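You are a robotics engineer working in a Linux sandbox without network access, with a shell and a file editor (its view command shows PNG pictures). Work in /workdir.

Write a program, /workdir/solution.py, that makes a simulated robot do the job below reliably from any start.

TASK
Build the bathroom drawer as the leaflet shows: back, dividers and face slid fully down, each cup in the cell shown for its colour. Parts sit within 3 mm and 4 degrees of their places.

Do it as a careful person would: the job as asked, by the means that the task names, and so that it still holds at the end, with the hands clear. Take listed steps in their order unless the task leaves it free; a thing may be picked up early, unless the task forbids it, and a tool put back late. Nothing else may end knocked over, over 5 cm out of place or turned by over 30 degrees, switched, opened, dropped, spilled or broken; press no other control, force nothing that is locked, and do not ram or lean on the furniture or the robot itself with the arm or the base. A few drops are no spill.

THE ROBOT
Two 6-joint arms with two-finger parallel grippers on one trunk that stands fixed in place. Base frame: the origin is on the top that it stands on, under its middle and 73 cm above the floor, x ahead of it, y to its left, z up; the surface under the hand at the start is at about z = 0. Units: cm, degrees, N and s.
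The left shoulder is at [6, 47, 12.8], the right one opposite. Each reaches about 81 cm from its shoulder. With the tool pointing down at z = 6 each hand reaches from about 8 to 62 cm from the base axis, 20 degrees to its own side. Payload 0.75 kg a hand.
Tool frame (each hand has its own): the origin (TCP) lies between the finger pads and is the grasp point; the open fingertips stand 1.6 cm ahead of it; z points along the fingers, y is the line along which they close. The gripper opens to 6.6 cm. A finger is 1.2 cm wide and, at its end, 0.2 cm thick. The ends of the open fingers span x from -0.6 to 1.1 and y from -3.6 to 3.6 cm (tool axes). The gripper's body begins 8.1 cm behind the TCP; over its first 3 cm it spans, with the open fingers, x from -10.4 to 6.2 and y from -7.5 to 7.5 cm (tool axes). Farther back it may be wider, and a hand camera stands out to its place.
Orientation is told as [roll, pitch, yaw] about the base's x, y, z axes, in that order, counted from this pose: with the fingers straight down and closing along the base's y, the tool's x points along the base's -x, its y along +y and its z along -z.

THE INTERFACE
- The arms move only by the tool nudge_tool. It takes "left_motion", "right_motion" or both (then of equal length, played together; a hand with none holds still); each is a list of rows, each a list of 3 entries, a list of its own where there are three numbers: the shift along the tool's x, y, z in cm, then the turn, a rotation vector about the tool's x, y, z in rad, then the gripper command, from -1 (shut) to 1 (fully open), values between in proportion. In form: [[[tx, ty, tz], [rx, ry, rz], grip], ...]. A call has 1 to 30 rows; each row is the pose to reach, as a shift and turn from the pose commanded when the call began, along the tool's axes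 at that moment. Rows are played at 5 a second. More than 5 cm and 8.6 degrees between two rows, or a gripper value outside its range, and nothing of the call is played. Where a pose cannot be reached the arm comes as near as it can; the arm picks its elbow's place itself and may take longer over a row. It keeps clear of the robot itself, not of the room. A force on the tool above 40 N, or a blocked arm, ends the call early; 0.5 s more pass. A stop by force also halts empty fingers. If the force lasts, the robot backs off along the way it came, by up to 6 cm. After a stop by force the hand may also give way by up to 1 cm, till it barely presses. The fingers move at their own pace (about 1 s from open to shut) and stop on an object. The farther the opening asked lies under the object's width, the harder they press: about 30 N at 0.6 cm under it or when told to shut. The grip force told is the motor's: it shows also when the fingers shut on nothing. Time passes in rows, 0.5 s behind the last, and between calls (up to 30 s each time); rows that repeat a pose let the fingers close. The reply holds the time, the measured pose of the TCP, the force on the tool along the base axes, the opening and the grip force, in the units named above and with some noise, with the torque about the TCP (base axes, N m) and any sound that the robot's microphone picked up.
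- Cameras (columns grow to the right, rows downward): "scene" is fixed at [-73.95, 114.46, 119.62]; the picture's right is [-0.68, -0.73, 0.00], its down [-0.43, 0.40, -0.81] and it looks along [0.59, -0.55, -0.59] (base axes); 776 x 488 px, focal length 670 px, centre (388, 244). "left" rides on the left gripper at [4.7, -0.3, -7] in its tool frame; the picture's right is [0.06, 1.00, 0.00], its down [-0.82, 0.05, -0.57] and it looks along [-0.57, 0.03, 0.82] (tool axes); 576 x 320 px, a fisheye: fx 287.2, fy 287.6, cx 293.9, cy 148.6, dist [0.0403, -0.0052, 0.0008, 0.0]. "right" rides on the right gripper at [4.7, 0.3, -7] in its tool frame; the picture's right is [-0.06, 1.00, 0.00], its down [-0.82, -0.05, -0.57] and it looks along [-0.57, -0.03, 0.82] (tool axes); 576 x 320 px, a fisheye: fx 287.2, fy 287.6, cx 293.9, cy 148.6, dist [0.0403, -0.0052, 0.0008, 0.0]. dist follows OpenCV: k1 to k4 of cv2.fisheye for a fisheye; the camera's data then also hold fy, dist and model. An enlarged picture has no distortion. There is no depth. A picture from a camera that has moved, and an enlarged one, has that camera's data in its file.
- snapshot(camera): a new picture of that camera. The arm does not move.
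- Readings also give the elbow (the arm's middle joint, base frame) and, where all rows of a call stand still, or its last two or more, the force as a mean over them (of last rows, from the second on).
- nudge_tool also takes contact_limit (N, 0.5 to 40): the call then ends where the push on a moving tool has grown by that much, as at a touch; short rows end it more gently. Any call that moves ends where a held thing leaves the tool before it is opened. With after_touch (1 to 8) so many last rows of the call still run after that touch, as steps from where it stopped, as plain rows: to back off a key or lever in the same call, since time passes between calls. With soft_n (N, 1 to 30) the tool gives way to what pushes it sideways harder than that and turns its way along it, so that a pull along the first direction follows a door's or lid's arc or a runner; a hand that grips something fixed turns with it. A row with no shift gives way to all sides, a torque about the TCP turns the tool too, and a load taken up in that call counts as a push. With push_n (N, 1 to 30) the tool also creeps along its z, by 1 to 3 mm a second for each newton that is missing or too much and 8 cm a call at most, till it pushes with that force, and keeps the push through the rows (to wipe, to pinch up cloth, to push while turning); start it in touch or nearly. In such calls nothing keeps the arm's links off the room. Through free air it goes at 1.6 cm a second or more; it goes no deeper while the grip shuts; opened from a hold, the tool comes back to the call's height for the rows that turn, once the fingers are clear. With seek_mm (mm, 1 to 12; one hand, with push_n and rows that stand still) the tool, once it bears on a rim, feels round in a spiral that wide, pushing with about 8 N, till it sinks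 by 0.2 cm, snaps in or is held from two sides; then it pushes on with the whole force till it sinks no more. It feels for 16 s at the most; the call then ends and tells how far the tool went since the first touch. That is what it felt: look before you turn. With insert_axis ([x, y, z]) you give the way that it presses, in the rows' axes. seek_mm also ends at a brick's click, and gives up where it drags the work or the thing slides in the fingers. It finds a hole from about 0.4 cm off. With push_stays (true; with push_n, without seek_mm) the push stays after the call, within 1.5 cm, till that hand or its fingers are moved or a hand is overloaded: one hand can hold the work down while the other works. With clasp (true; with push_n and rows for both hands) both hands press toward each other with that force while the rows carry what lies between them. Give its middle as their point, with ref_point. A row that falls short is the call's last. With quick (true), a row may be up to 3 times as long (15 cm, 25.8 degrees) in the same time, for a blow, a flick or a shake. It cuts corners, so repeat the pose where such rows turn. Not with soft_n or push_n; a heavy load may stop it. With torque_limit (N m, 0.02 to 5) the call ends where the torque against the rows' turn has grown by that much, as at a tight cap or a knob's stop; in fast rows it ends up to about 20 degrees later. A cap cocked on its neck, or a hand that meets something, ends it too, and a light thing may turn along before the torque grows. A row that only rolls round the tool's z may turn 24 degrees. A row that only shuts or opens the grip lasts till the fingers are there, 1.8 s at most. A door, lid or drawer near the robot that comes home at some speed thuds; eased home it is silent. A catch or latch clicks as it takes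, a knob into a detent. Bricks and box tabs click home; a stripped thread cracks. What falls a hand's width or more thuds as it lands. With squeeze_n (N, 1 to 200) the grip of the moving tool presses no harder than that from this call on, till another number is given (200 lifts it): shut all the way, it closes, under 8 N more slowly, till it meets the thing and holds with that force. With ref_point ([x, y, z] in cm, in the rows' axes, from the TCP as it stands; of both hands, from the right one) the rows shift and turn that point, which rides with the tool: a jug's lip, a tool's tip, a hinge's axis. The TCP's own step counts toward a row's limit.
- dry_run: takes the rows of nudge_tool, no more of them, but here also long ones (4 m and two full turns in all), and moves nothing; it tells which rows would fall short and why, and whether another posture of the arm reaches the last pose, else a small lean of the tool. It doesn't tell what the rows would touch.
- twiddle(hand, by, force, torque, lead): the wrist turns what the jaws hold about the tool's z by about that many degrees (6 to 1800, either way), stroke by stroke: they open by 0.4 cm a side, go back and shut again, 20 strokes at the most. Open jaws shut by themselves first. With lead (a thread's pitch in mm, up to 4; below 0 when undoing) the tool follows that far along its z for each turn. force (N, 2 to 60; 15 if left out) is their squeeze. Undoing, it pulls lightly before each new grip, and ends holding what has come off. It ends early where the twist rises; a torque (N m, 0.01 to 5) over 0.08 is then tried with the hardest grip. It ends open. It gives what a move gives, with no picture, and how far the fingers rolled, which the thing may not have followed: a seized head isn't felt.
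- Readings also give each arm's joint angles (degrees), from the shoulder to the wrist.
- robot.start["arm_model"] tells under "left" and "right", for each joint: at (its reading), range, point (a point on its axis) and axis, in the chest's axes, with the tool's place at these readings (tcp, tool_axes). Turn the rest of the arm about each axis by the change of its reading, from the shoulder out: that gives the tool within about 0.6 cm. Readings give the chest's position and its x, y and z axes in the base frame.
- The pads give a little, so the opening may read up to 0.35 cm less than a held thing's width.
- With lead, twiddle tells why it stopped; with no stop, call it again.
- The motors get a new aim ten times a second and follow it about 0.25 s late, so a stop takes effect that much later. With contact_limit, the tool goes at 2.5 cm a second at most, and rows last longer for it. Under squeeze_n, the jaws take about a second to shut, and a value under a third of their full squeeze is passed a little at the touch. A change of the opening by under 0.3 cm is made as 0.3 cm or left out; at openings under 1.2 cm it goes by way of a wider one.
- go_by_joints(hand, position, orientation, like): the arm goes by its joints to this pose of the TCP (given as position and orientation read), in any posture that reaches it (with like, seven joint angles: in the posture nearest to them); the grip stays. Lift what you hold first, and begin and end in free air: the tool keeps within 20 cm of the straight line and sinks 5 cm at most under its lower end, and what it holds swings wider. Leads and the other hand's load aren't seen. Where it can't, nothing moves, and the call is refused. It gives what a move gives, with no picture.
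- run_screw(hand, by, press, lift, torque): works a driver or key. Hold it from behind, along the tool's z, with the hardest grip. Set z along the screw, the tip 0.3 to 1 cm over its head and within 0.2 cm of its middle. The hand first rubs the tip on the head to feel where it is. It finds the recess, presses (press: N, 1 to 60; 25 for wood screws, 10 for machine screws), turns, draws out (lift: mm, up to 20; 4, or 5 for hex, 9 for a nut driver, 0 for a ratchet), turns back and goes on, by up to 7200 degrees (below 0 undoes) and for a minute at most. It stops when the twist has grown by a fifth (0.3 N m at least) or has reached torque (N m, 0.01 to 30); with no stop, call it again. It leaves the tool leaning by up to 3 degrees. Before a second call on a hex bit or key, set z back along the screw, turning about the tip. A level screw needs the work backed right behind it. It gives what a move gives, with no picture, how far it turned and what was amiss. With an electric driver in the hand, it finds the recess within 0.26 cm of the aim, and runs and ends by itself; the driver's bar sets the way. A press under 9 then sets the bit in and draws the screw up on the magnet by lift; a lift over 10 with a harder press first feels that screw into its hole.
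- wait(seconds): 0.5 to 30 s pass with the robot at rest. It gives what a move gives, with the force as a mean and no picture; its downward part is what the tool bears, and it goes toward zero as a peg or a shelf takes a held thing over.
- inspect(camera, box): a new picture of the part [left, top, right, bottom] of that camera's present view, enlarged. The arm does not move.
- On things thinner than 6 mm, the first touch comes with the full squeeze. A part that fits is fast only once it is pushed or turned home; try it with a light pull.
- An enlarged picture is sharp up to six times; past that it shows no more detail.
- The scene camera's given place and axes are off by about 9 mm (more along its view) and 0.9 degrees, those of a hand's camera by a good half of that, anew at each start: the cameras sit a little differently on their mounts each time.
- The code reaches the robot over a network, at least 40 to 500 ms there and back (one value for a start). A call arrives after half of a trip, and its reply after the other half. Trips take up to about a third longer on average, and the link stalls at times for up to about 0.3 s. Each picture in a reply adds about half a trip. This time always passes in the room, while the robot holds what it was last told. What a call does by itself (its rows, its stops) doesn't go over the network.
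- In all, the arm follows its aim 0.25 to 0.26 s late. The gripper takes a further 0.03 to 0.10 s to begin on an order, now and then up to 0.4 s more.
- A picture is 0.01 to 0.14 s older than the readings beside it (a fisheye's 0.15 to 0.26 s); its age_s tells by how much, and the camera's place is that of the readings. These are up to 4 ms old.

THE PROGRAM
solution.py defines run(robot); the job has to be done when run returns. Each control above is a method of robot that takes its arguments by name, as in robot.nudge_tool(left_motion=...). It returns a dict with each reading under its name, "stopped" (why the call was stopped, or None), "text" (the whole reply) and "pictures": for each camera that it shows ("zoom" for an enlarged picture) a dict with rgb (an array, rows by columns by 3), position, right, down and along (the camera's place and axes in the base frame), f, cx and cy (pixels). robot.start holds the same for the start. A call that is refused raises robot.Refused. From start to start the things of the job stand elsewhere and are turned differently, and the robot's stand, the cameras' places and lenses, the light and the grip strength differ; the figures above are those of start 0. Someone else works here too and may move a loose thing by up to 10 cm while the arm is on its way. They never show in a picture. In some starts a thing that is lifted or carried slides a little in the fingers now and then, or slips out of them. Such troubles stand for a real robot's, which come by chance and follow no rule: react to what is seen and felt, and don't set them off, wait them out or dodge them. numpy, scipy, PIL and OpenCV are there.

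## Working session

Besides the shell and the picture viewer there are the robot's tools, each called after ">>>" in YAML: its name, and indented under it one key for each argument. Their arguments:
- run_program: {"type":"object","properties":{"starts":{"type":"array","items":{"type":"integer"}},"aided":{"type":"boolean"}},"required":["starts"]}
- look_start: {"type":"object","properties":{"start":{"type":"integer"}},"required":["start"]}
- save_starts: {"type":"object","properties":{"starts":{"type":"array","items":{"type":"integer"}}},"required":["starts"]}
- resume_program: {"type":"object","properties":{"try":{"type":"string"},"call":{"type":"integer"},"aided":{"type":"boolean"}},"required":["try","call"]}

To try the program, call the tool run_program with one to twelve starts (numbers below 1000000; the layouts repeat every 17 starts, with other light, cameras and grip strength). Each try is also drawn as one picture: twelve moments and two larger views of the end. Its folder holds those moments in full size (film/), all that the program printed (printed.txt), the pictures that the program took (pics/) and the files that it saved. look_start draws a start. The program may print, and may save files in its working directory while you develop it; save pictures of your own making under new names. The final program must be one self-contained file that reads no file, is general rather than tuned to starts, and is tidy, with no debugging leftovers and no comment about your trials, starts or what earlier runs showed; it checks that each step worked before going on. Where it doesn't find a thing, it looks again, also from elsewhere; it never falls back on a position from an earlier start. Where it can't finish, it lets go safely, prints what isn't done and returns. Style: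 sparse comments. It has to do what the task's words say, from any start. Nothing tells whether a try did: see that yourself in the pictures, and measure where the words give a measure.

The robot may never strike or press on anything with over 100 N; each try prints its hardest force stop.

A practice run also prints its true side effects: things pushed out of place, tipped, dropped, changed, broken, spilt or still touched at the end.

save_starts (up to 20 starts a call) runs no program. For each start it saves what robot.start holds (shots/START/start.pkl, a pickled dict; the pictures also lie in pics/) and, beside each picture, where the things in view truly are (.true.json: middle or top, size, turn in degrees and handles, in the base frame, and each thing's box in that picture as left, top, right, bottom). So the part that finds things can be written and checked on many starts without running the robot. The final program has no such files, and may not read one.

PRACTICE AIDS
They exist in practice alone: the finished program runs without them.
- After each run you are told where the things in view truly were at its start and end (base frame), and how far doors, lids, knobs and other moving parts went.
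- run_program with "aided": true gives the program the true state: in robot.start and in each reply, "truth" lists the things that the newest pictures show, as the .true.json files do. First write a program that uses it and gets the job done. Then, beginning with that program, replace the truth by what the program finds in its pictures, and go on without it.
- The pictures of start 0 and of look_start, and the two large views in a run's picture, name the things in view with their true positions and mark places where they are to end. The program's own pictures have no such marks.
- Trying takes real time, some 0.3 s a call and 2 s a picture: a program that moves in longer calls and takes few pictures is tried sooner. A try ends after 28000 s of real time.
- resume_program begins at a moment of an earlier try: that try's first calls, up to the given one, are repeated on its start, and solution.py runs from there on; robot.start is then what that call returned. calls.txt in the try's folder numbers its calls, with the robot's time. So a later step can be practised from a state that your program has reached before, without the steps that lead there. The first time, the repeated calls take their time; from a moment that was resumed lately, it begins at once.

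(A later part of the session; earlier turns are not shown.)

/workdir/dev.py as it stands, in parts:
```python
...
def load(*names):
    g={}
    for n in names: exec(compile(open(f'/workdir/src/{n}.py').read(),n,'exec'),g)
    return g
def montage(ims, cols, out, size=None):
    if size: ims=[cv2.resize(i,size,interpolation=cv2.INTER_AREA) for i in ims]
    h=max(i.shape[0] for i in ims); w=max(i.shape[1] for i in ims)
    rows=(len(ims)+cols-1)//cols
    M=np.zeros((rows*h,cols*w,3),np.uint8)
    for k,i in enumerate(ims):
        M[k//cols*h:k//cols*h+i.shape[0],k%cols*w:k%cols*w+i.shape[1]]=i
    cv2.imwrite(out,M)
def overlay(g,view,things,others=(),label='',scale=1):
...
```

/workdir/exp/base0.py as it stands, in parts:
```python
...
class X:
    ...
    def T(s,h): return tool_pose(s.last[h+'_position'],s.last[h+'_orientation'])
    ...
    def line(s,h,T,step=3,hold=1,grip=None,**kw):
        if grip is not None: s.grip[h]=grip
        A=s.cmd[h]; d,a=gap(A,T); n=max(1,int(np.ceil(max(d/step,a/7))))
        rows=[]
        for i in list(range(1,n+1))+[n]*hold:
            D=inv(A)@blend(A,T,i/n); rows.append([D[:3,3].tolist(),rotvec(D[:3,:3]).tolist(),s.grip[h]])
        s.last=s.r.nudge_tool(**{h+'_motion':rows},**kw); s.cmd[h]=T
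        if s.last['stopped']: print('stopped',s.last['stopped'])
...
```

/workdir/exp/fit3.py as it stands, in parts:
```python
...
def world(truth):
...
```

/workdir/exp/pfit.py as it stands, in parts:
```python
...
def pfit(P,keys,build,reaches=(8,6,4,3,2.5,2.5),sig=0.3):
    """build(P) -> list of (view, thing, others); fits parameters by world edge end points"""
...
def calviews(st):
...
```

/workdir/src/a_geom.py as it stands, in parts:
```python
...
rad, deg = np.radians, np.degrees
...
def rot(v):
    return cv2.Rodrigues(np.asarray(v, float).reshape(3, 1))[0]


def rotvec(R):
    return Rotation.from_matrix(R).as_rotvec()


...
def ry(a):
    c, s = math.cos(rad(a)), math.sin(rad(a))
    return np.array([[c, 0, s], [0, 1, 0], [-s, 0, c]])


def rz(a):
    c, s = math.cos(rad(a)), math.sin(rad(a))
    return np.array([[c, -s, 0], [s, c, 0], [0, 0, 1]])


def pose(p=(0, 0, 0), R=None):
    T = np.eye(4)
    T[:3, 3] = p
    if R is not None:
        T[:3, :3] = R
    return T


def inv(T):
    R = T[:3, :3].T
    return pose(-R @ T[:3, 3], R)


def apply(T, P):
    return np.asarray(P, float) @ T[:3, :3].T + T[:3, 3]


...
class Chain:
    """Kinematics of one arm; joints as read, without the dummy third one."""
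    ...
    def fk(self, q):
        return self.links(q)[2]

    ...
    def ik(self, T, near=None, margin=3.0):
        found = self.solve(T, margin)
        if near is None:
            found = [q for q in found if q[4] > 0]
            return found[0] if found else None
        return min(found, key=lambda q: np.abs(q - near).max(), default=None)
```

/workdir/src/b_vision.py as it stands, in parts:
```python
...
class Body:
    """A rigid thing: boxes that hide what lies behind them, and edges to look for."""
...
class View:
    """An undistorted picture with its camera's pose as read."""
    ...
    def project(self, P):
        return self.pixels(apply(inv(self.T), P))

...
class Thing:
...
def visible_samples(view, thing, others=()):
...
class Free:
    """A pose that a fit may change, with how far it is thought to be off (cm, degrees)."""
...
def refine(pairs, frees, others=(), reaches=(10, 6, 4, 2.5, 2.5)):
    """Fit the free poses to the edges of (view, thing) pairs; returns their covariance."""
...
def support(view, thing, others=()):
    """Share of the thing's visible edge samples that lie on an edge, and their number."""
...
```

View /workdir/view/m.png

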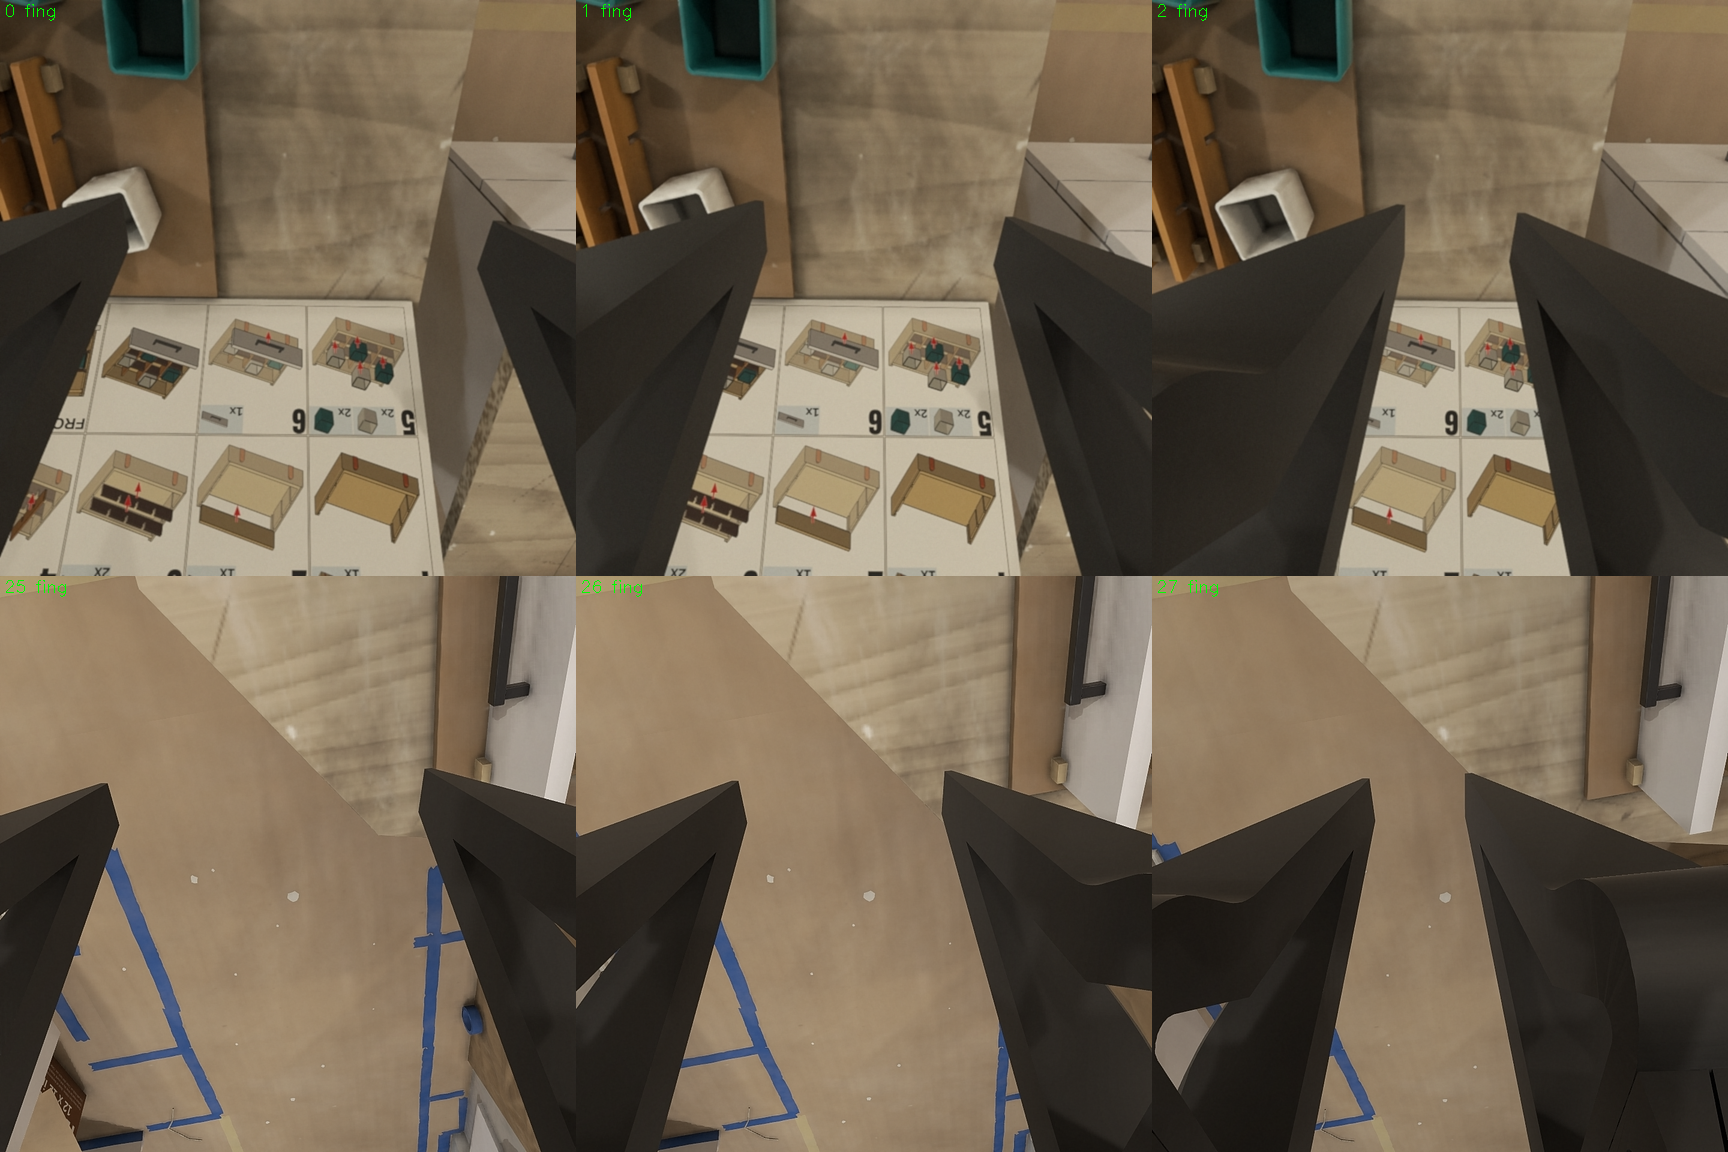

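```bash
cd /workdir && cat > exp/fit7.py <<'E'
from pfit import *
import copy
from scipy.optimize import least_squares
D=pickle.load(open('exp/fit3_2.pkl','rb'))+pickle.load(open('exp/fit3_7.pkl','rb'))
SIG=np.array([4]*6+[.5]*3+[.5]*2+[.08]*2+[.5]*3+[.6]*3)
def cam(ch,m0,x,q):
    c=copy.copy(ch); c.upper+=x[11]; c.fore+=x[12]
    B=pose(ch.shoulder+x[6:9],rot(rad([x[9],x[10],0])))@pose(-ch.shoulder)
    return B@c.fk(q+x[:6])@mount(m0,x)
def mount(m0,x): return pose(m0[:3,3]+x[13:16],rot(rad(x[16:19]))@m0[:3,:3])
out={}
for st in (2,8,14,7,19):
    S0=pickle.load(open(f'shots/{st%17}/start.pkl','rb'))
    for h in('left','right'):
        ch=Chain(S0['arm_model'][h],S0['chest position']); S=[d for d in D if d['st']==st and d['h']==h]
        m=np.mean([inv(d['T'])@d['Cr'] for d in S],0); u,_,vt=np.linalg.svd(m[:3,:3]); m0=pose(m[:3,3],u@vt)
        qs=[ch.ik(d['T'],d['q'],0) for d in S]
        def res(x):
            r=[]
            for q,d in zip(qs,S):
                E=inv(d['C'])@cam(ch,m0,x,q); r+=list(E[:3,3]/.04)+list(deg(rotvec(E[:3,:3]))/.1)
            return np.r_[r,x/SIG]
        s=least_squares(res,np.zeros(19)); sd=np.sqrt(np.diag(np.linalg.inv(s.jac.T@s.jac)))
        print(st,h,np.round(s.x,2),round(np.std(s.fun),2))
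        out[st,h]=(m0,mount(m0,s.x),s.x)
print(np.round(sd,2)); print(m0)
pickle.dump(out,open('exp/fit7.pkl','wb'))
E
python exp/fit7.py; python - <<'E'
import pickle,numpy as np
np.set_printoptions(precision=4,suppress=True)
s=pickle.load(open('/workdir/shots/5/start.pkl','rb'))
print({k:v for k,v in s['pictures']['left'].items() if k!='rgb'})
print([k for k in s])
log=pickle.load(open('/workdir/runs/006_start2/log.pkl','rb'))
for k in (0,1,2,3):
    print({a:b for a,b in log[k]['pic'].items() if a!='rgb'}, log[k]['last']['left_grip_width'],log[k]['last']['left_position'])
E
```

```text
2 left [ 0.16  0.64 -0.75 -0.73  1.09 -2.4  -0.05 -0.01 -0.12  0.05 -0.37  0.01  0.05 -0.37 -0.29  0.58  0.39 -0.02  0.09] 1.02
2 right [-1.63  0.26 -0.18  5.05  0.33  4.49  0.04 -0.4   0.08  0.12 -0.19  0.04  0.    0.24  0.38 -0.76 -0.41 -0.99  0.06] 0.88
8 left [-0.34  0.48 -0.23  0.98 -0.85  2.61 -0.47  0.23  0.05 -0.08 -0.41  0.05  0.08  0.22  0.07 -0.03 -0.13  0.07 -0.07] 1.08
8 right [ 0.52  0.45 -0.   -1.77  0.1   2.02  0.05  0.13  0.1  -0.22 -0.48 -0.02  0.03  0.08  0.09 -0.45 -0.01  0.04  0.04] 0.61
14 left [ 1.11  0.08  0.52 -3.64  0.89  2.07  0.48 -0.22 -0.04  0.08 -0.34  0.07  0.04 -0.4  -0.52  0.35 -0.3   0.03  0.02] 0.81
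14 right [-0.18  0.29  0.4   0.77 -1.68  1.15 -0.35 -0.16  0.28  0.01 -0.34 -0.05  0.03  0.02  0.32  0.35  0.5   0.26 -0.01] 0.94
7 left [ 0.83  0.03 -0.52 -2.26  3.09 -6.63  0.73 -0.04 -0.1   0.15  0.18  0.04  0.05 -0.81  0.19  0.15 -0.45  0.19  0.13] 0.85
7 right [-0.49 -0.03  0.08  1.72 -0.6  -0.12 -0.21 -0.29  0.18  0.05 -0.   -0.01  0.09 -0.44  0.04  0.95  0.36  0.24 -0.01] 0.8
19 left [ 0.24  0.79 -0.74 -0.68  1.08 -2.41  0.    0.05 -0.08 -0.   -0.48  0.06  0.05  0.64  0.18 -0.87 -0.17 -0.22  0.03] 0.55
19 right [-1.65  0.43 -0.28  5.02  0.35  5.5   0.   -0.42  0.13  0.24 -0.23  0.01 -0.02  0.73  0.32 -0.63  0.04  0.18  0.09] 0.86
[0.04 0.07 0.07 0.03 0.05 0.59 0.03 0.04 0.05 0.06 0.04 0.03 0.03 0.01 0.06 0.03 0.02 0.02 0.59]
[[-0.06  -0.817 -0.574  4.731]
 [ 0.998 -0.049 -0.034  0.269]
 [-0.    -0.575  0.818 -7.034]
 [ 0.     0.     0.     1.   ]]
{'position': array([24.4 , 29.71, 36.31]), 'right': array([-0.0573,  0.9983,  0.0109]), 'down': array([0.8241, 0.0411, 0.565 ]), 'along': array([ 0.5636,  0.0413, -0.825 ]), 'f': 287.2, 'cx': 293.9, 'cy': 148.6, 'fy': 287.6, 'dist': array([ 0.0403, -0.0052,  0.0008,  0.    ]), 'model': 'fisheye', 'age_s': 0.201}
['stopped', 'text', 'clock', 'left_position', 'left_orientation', 'left_contact_force', 'left_moment', 'left_grip_width', 'left_gripper_force', 'left_joint angles', 'left_elbow', 'right_position', 'right_orientation', 'right_contact_force', 'right_moment', 'right_grip_width', 'right_gripper_force', 'right_joint angles', 'right_elbow', 'chest position', 'chest axes', 'pictures', 'arm_model']
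{'position': array([19.59, 49.59, 42.79]), 'right': array([-0.0576,  0.9984,  0.0006]), 'down': array([0.8219, 0.047 , 0.5677]), 'along': array([ 0.5667,  0.0332, -0.8233]), 'f': 482.9, 'cx': 287.6, 'cy': 305.6, 'age_s': 0.182} 6.6 [24.23, 49.94, 35.8]
{'position': array([19.58, 49.58, 42.77]), 'right': array([-0.0576,  0.9984, -0.0001]), 'down': array([0.8226, 0.0474, 0.5667]), 'along': array([ 0.5658,  0.0326, -0.824 ]), 'f': 482.9, 'cx': 287.6, 'cy': 305.6, 'age_s': 0.179} 4.3 [24.19, 49.96, 35.75]
{'position': array([19.56, 49.61, 42.73]), 'right': array([-0.0576,  0.9984, -0.0004]), 'down': array([0.8232, 0.0478, 0.5657]), 'along': array([ 0.5648,  0.0322, -0.8246]), 'f': 482.9, 'cx': 287.6, 'cy': 305.6, 'age_s': 0.187} 2.0 [24.17, 49.96, 35.73]
{'position': array([27.03, 10.32, 20.7 ]), 'right': array([0.988 , 0.0666, 0.1398]), 'down': array([-0.1263, -0.1754,  0.9764]), 'along': array([ 0.0896, -0.9822, -0.1649]), 'f': 410.6, 'cx': 287.6, 'cy': 445.0, 'age_s': 0.162} 6.6 [27.81, 2.1, 19.23]
```

```bash
cd /workdir && cat > exp/fit8.py <<'E'
from pfit import *
MO=pickle.load(open('exp/fit7.pkl','rb'))
V=[]
for st in (2,8,14,7,19):
    log=pickle.load(open(f'runs/006_start{st}/log.pkl','rb')); n={'left':0,'right':0}
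    for e in log:
        h=e['cam']; n[h]+=1
        if n[h]>7: continue
        v=View(e['pic']); v.T=MO[st,h][1].copy(); v.w=e['last'][h+'_grip_width']; v.key=(st,h); V.append(v)
def fingers(P,w):
    E=[]
    for s,k in((-1,'a'),(1,'b')):
        y=w/2+P['dy']; tip=P['tz']
        A=np.array([P['tx'+k],s*y,tip]); B=np.array([-P['ux'+k],s*y,tip]); C=A+[0,s*P['th'],0]
        E+=[(A,B),(C,C+3*np.array([.31,s*P['oy'],-1])),(B,B+5*np.array([-P['ix'],s*P['iy'],-1]))]
    return Body([((0,0,-30),(.1,.1,-29))],E,0.3)
P=dict(dy=0,tz=1.6,txa=.55,txb=.55,uxa=.55,uxb=.55,th=.13,oy=.42,ix=.31,iy=0.03)
def build(P): return [(v,Thing(fingers(P,v.w),np.eye(4)),[]) for v in V]
keys=[k for k in P if k not in()]
P=pfit(P,keys,build,(14,10,8,6,5,4))
for it in range(3):
    for key in MO:
        vs=[v for v in V if v.key==key]; f=Free(vs,vs[0].T[:3,3],0.1,[.05,.05,.05]); 
        f2=Free(vs,(0,0,0),1e-3,[1e-3,1e-3,.6])
        refine([(v,Thing(fingers(P,v.w),np.eye(4))) for v in vs],[f,f2],(),(6,4,2.5))
        if it==2: print(key,vs[0].T[:3,3]-MO[key][1][:3,3],deg(rotvec(vs[0].T[:3,:3]@MO[key][1][:3,:3].T)))
    P=pfit(P,keys,build,(4,2.5))
montage([overlay(g,v,[t]) for v,t,o in [build(P)[k] for k in (0,2,3,7,9,10)]],3,'view/m.png',(400,400))
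E
python exp/fit8.py
```

```text
dy=0.013(0.004) tz=1.672(0.011) txa=0.664(0.005) txb=0.647(0.005) uxa=0.078(0.008) uxb=0.099(0.008) th=0.658(0.012) oy=0.134(0.004) ix=0.401(0.007) iy=0.056(0.003) med 1.3369966 n 3116
dy=-0.003(0.003) tz=1.631(0.008) txa=0.687(0.004) txb=0.670(0.004) uxa=0.082(0.007) uxb=0.097(0.007) th=0.684(0.012) oy=0.110(0.003) ix=0.381(0.007) iy=0.063(0.002) med 0.5084362 n 2892
dy=-0.004(0.003) tz=1.629(0.008) txa=0.692(0.004) txb=0.675(0.004) uxa=0.115(0.006) uxb=0.127(0.006) th=0.673(0.012) oy=0.109(0.003) ix=0.333(0.006) iy=0.068(0.002) med 0.48950827 n 3125
(2, 'left') [0.003 0.038 0.019] [-0.002 -0.031 -0.082]
(2, 'right') [ 0.003 -0.071  0.064] [-0.001 -0.065 -0.797]
(8, 'left') [-0.009  0.06  -0.081] [-0.001 -0.04   0.496]
(8, 'right') [-0.006  0.034  0.031] [-0.012 -0.062  0.607]
(14, 'left') [0.016 0.038 0.021] [ 0.007 -0.035  0.297]
(14, 'right') [ 0.015 -0.014  0.044] [-0.018 -0.019 -0.116]
(7, 'left') [-0.013  0.055 -0.023] [ 0.003 -0.002  0.553]
(7, 'right') [ 0.001 -0.004  0.002] [-0.018 -0.023  0.12 ]
(19, 'left') [ 0.008  0.013 -0.045] [ 0.006  0.058 -0.085]
(19, 'right') [-0.038  0.027  0.016] [-0.027  0.054  0.313]
dy=-0.010(0.002) tz=1.620(0.007) txa=0.694(0.004) txb=0.678(0.004) uxa=0.130(0.004) uxb=0.161(0.004) th=0.678(0.012) oy=0.108(0.003) ix=0.356(0.002) iy=0.098(0.001) med 0.22923149 n 3904
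```

View /workdir/view/m.png

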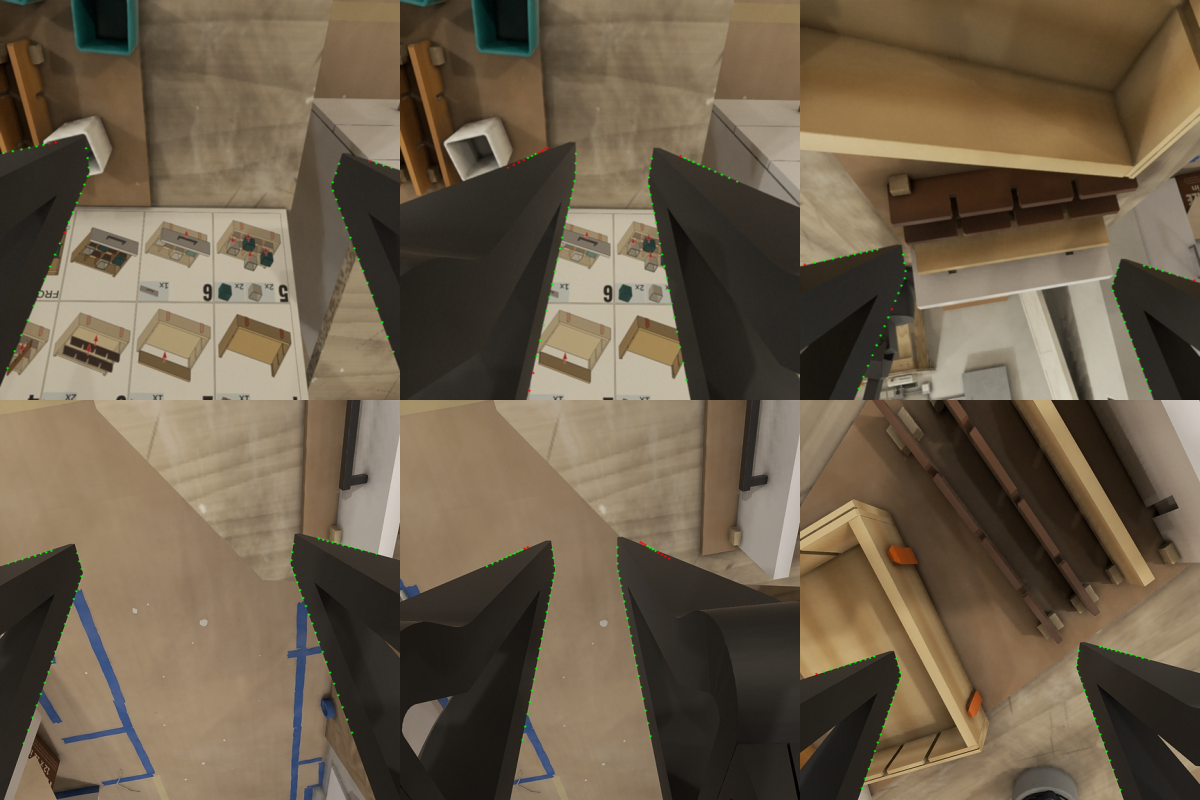

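```bash
cd /workdir && sed -i "s/np.array(\[.31,s\*P\['oy'\],-1\])/np.array([P['ox'],s*P['oy'],-1])/; s/^P=dict(dy=0.*/P=dict(dy=0,tz=1.62,txa=.68,txb=.68,uxa=.15,uxb=.15,th=.15,oy=.42,ox=.36,ix=.356,iy=0.098)/" exp/fit8.py && python exp/fit8.py | tail -12 && cat > exp/fit9.py <<'E'
from pfit import *
import fit3
V={st:calviews(st) for st in (2,8,7)}
def cup(P):
    E=[];B=[((-2.3,-2.3,0),(2.3,2.3,.3))]
    t,b,H,i=P['t'],P['b'],P['H'],P['i']
    for k in range(4):
        R=rz(90*k)
        for a,c in(((t,-2.05,H-P['d']),(t,2.05,H-P['d'])),((i,-1.95,H-P['e']),(i,1.95,H-P['e'])),((b,-1.85,P['g']),(b,1.85,P['g'])),((b-P['c'],b-P['c'],.4),(t-P['c'],t-P['c'],H-.3))): E.append((R@a,R@c))
        for z0,z1 in((0,2),(2,4),(4,6.05)):
            o=2.37+.23*z0/6.2; c=np.array([R@[o-.12,-o+.25,z0],R@[o-.02,o-.25,z1]]); B.append((c.min(0),c.max(0)))
    return Body(B,E,0.4)
P=dict(t=2.6,b=2.37,H=6.2,i=2.35,d=.1,e=.1,g=.1,c=.14)
Wd={};C={}
for st in V:
    tr=json.load(open(f'shots/{st}/pics/000_scene.true.json'))['things']; Wd[st]=fit3.world(tr)
    C[st]=[pose([o['centre'][0],o['centre'][1],1.2],rz(o['yaw'])) for o in tr if 'cup' in o['name']]
def build(P):
    B=cup(P); out=[]
    for st in V:
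        ts=[Thing(B,T) for T in C[st]]; out+=[(v,t,Wd[st]+ts) for v in V[st] if v.hand=='left' for t in ts]
    return out
for it in range(3):
    P=pfit(P,[k for k in P if k!='H'],build,(4,3,2.5))
    B=cup(P)
    for st in V:
        ts=[Thing(B,T) for T in C[st]]
        for k,t in enumerate(ts):
            refine([(v,t) for v in V[st] if v.hand=='left'],[Free(t,t.T[:3,3],[.1,.1,1e-3],[1e-3,1e-3,1])],Wd[st]+ts,(4,2.5)); C[st][k]=t.T
W=build(P); best=sorted({id(v):(sum(len(visible_samples(v,t,o)) for vv,t,o in W if vv is v),v) for v,_,_ in W}.values(),key=lambda a:-a[0])[:3]
ims=[]
for n,v in best:
    L=[(t,o) for vv,t,o in W if vv is v]; ims.append(overlay(g,v,[t for t,o in L],L[0][1])); print([np.round(support(v,t,o),2) for t,o in L])
montage(ims,3,'view/m.png')
E
python exp/fit9.py
```

```text
dy=-0.007(0.002) tz=1.616(0.007) txa=0.829(0.005) txb=0.818(0.006) uxa=0.146(0.004) uxb=0.158(0.004) th=0.238(0.017) oy=0.435(0.010) ox=0.202(0.003) ix=0.363(0.002) iy=0.102(0.001) med 0.11384587 n 3904
(2, 'left') [0.001 0.033 0.015] [ 0.013 -0.045 -0.175]
(2, 'right') [-0.003 -0.047  0.041] [ 0.11  -0.035 -0.785]
(8, 'left') [-0.025  0.045 -0.091] [-0.052  0.026  0.436]
(8, 'right') [-0.02   0.06   0.016] [ 0.126 -0.011  0.61 ]
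(14, 'left') [0.017 0.016 0.009] [-0.057 -0.061  0.176]
(14, 'right') [0.009 0.015 0.037] [ 0.131 -0.017 -0.082]
(7, 'left') [ 0.007  0.043 -0.038] [-0.082 -0.102  0.59 ]
(7, 'right') [-0.002  0.015 -0.008] [ 0.099 -0.028  0.101]
(19, 'left') [ 0.014 -0.009 -0.056] [-0.062  0.002 -0.159]
(19, 'right') [-0.033  0.051  0.014] [0.126 0.017 0.258]
dy=-0.008(0.002) tz=1.614(0.006) txa=0.833(0.005) txb=0.823(0.005) uxa=0.145(0.004) uxb=0.157(0.004) th=0.225(0.017) oy=0.436(0.009) ox=0.202(0.003) ix=0.364(0.002) iy=0.102(0.001) med 0.10684907 n 3905
t=2.627(0.002) b=2.438(0.003) i=2.311(0.002) d=0.025(0.005) e=-0.014(0.005) g=0.301(0.012) c=0.128(0.003) med 0.5970099 n 11407
t=2.632(0.002) b=2.440(0.003) i=2.313(0.002) d=0.043(0.005) e=0.005(0.005) g=0.298(0.012) c=0.126(0.002) med 0.50525165 n 11486
t=2.633(0.002) b=2.443(0.003) i=2.315(0.002) d=0.054(0.005) e=0.015(0.005) g=0.291(0.012) c=0.125(0.002) med 0.4921935 n 11484
[array([  0.6, 154. ]), array([  0.56, 139.  ]), array([  0.71, 154.  ]), array([  0.47, 154.  ])]
[array([  0.67, 144.  ]), array([  0.58, 138.  ]), array([  0.56, 146.  ]), array([  0.66, 144.  ])]
[array([  0.47, 154.  ]), array([  0.57, 152.  ]), array([  0.5, 117. ]), array([  0.57, 144.  ])]
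```

View /workdir/view/m.png

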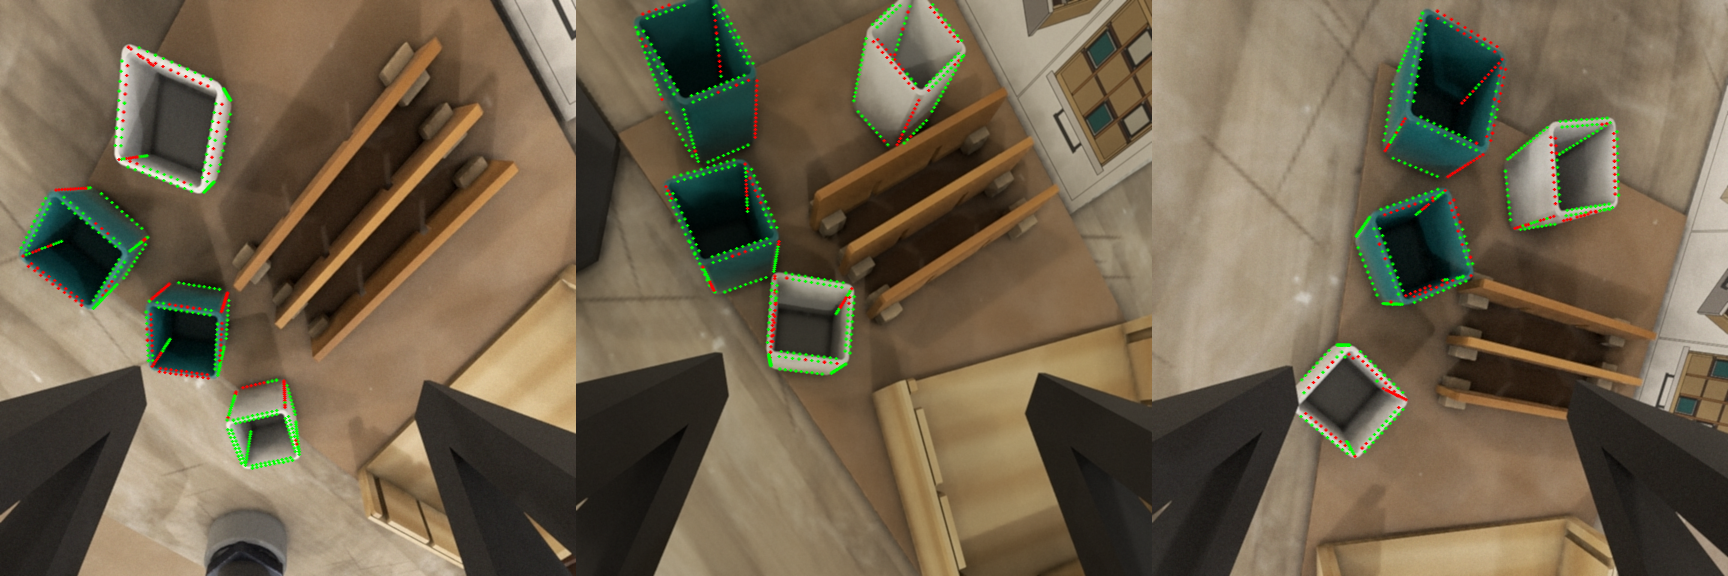

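```bash
cd /workdir && cat > exp/fit10.py <<'E'
from pfit import *
MO=pickle.load(open('exp/fit7.pkl','rb'))
V=calviews(2)+calviews(7)
def leaf(P):
    T=pose([P['x'],P['y'],P['z']],ry(-P['a'])@rz(-90))
    w,h=P['w'],P['h']; c=[(-w,0,0),(w,0,0),(w,h,0),(-w,h,0)]
    return Thing(Body([((-w,0,-.4),(w,h,-.1))],[(c[i],c[(i+1)%4]) for i in range(4)],1.0),T)
P=dict(x=47.3,y=42,z=0.3,a=55,w=21,h=31.5)
t=leaf(P)
V=sorted(V,key=lambda v:-len(visible_samples(v,t)))[:9]
print([len(visible_samples(v,t)) for v in V])
import fit3
P=pfit(P,list(P),lambda P:[(v,leaf(P),[]) for v in V],(14,10,8,6,4,3,2.5),sig=2)
t=leaf(P)
def rect(v,T,x0,x1,y0,y1,ppc):
    U,W=np.meshgrid(np.arange(x0,x1,1/ppc),np.arange(y1,y0,-1/ppc))
    uv=v.project(apply(T,np.stack([U,W,0*U],-1).reshape(-1,3))).reshape(U.shape+(2,)).astype(np.float32)
    return cv2.remap(v.rgb[...,::-1],uv,None,cv2.INTER_CUBIC)
montage([overlay(g,v,[t]) for v in V[:3]]+[rect(v,t.T,-24,24,-2,34,12) for v in V[:3]],3,'view/m.png')
E
python exp/fit10.py
```

```text
[92, 66, 65, 59, 48, 45, 38, 37, 35]
x=47.272(0.024) y=41.175(0.077) z=0.338(0.043) a=59.784(0.161) w=20.187(0.076) h=31.500(2.000) med 0.16774316 n 423
```

View /workdir/view/m.png

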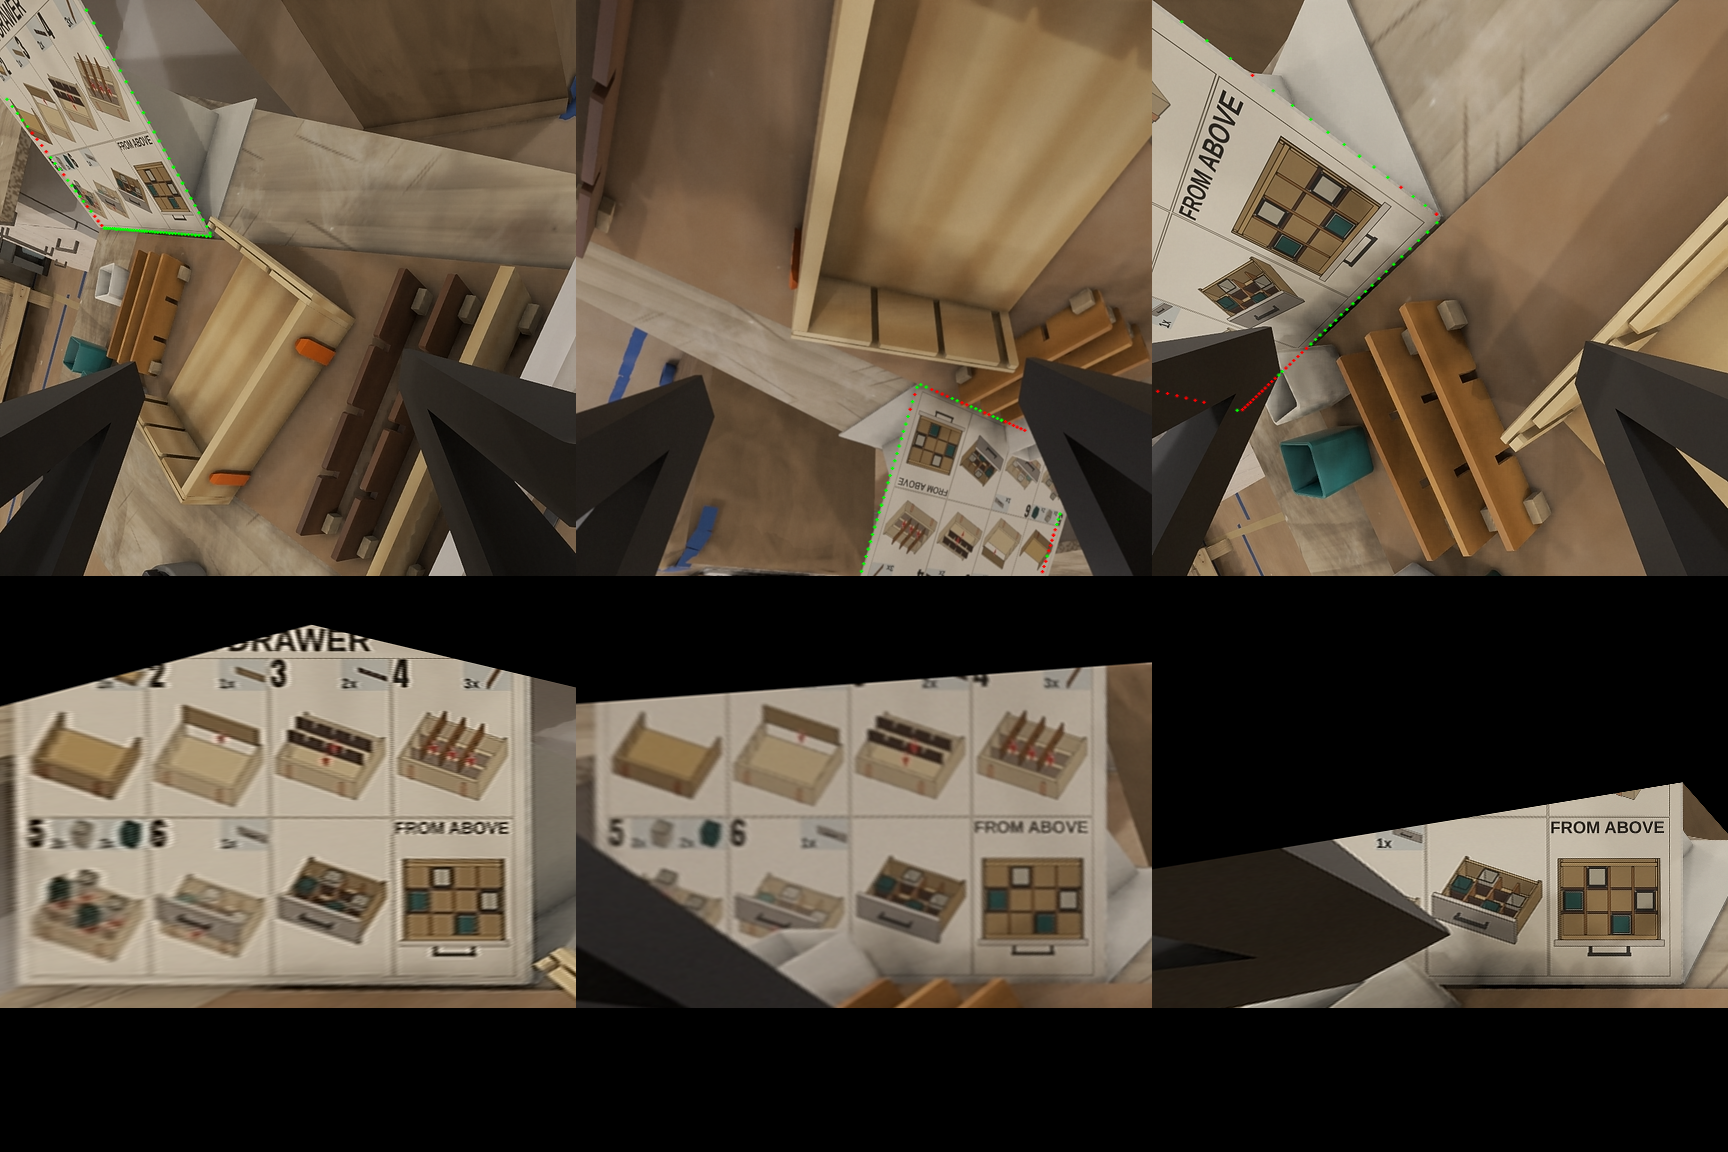

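```bash
cd /workdir && cat >> exp/fit10.py <<'E'
T=pose([47.27,42,.33],ry(-60)@rz(-90))
im=rect(V[2],T,8,23,-1,16,40)
for x in range(8,23): cv2.line(im,((x-8)*40,0),((x-8)*40,8),(0,0,255),1); cv2.putText(im,str(x),((x-8)*40,22),0,.4,(0,0,255))
for y in range(0,16): cv2.line(im,(0,(16-y)*40),(8,(16-y)*40),(0,0,255),1); cv2.putText(im,str(y),(10,(16-y)*40),0,.4,(0,0,255))
montage([im,rect(V[0],T,-23,23,-2,32,20)],2,'view/m.png')
E
python exp/fit10.py
```

```text
[92, 66, 65, 59, 48, 45, 38, 37, 35]
x=47.272(0.024) y=41.175(0.077) z=0.338(0.043) a=59.784(0.161) w=20.187(0.076) h=31.500(2.000) med 0.16774316 n 423
```

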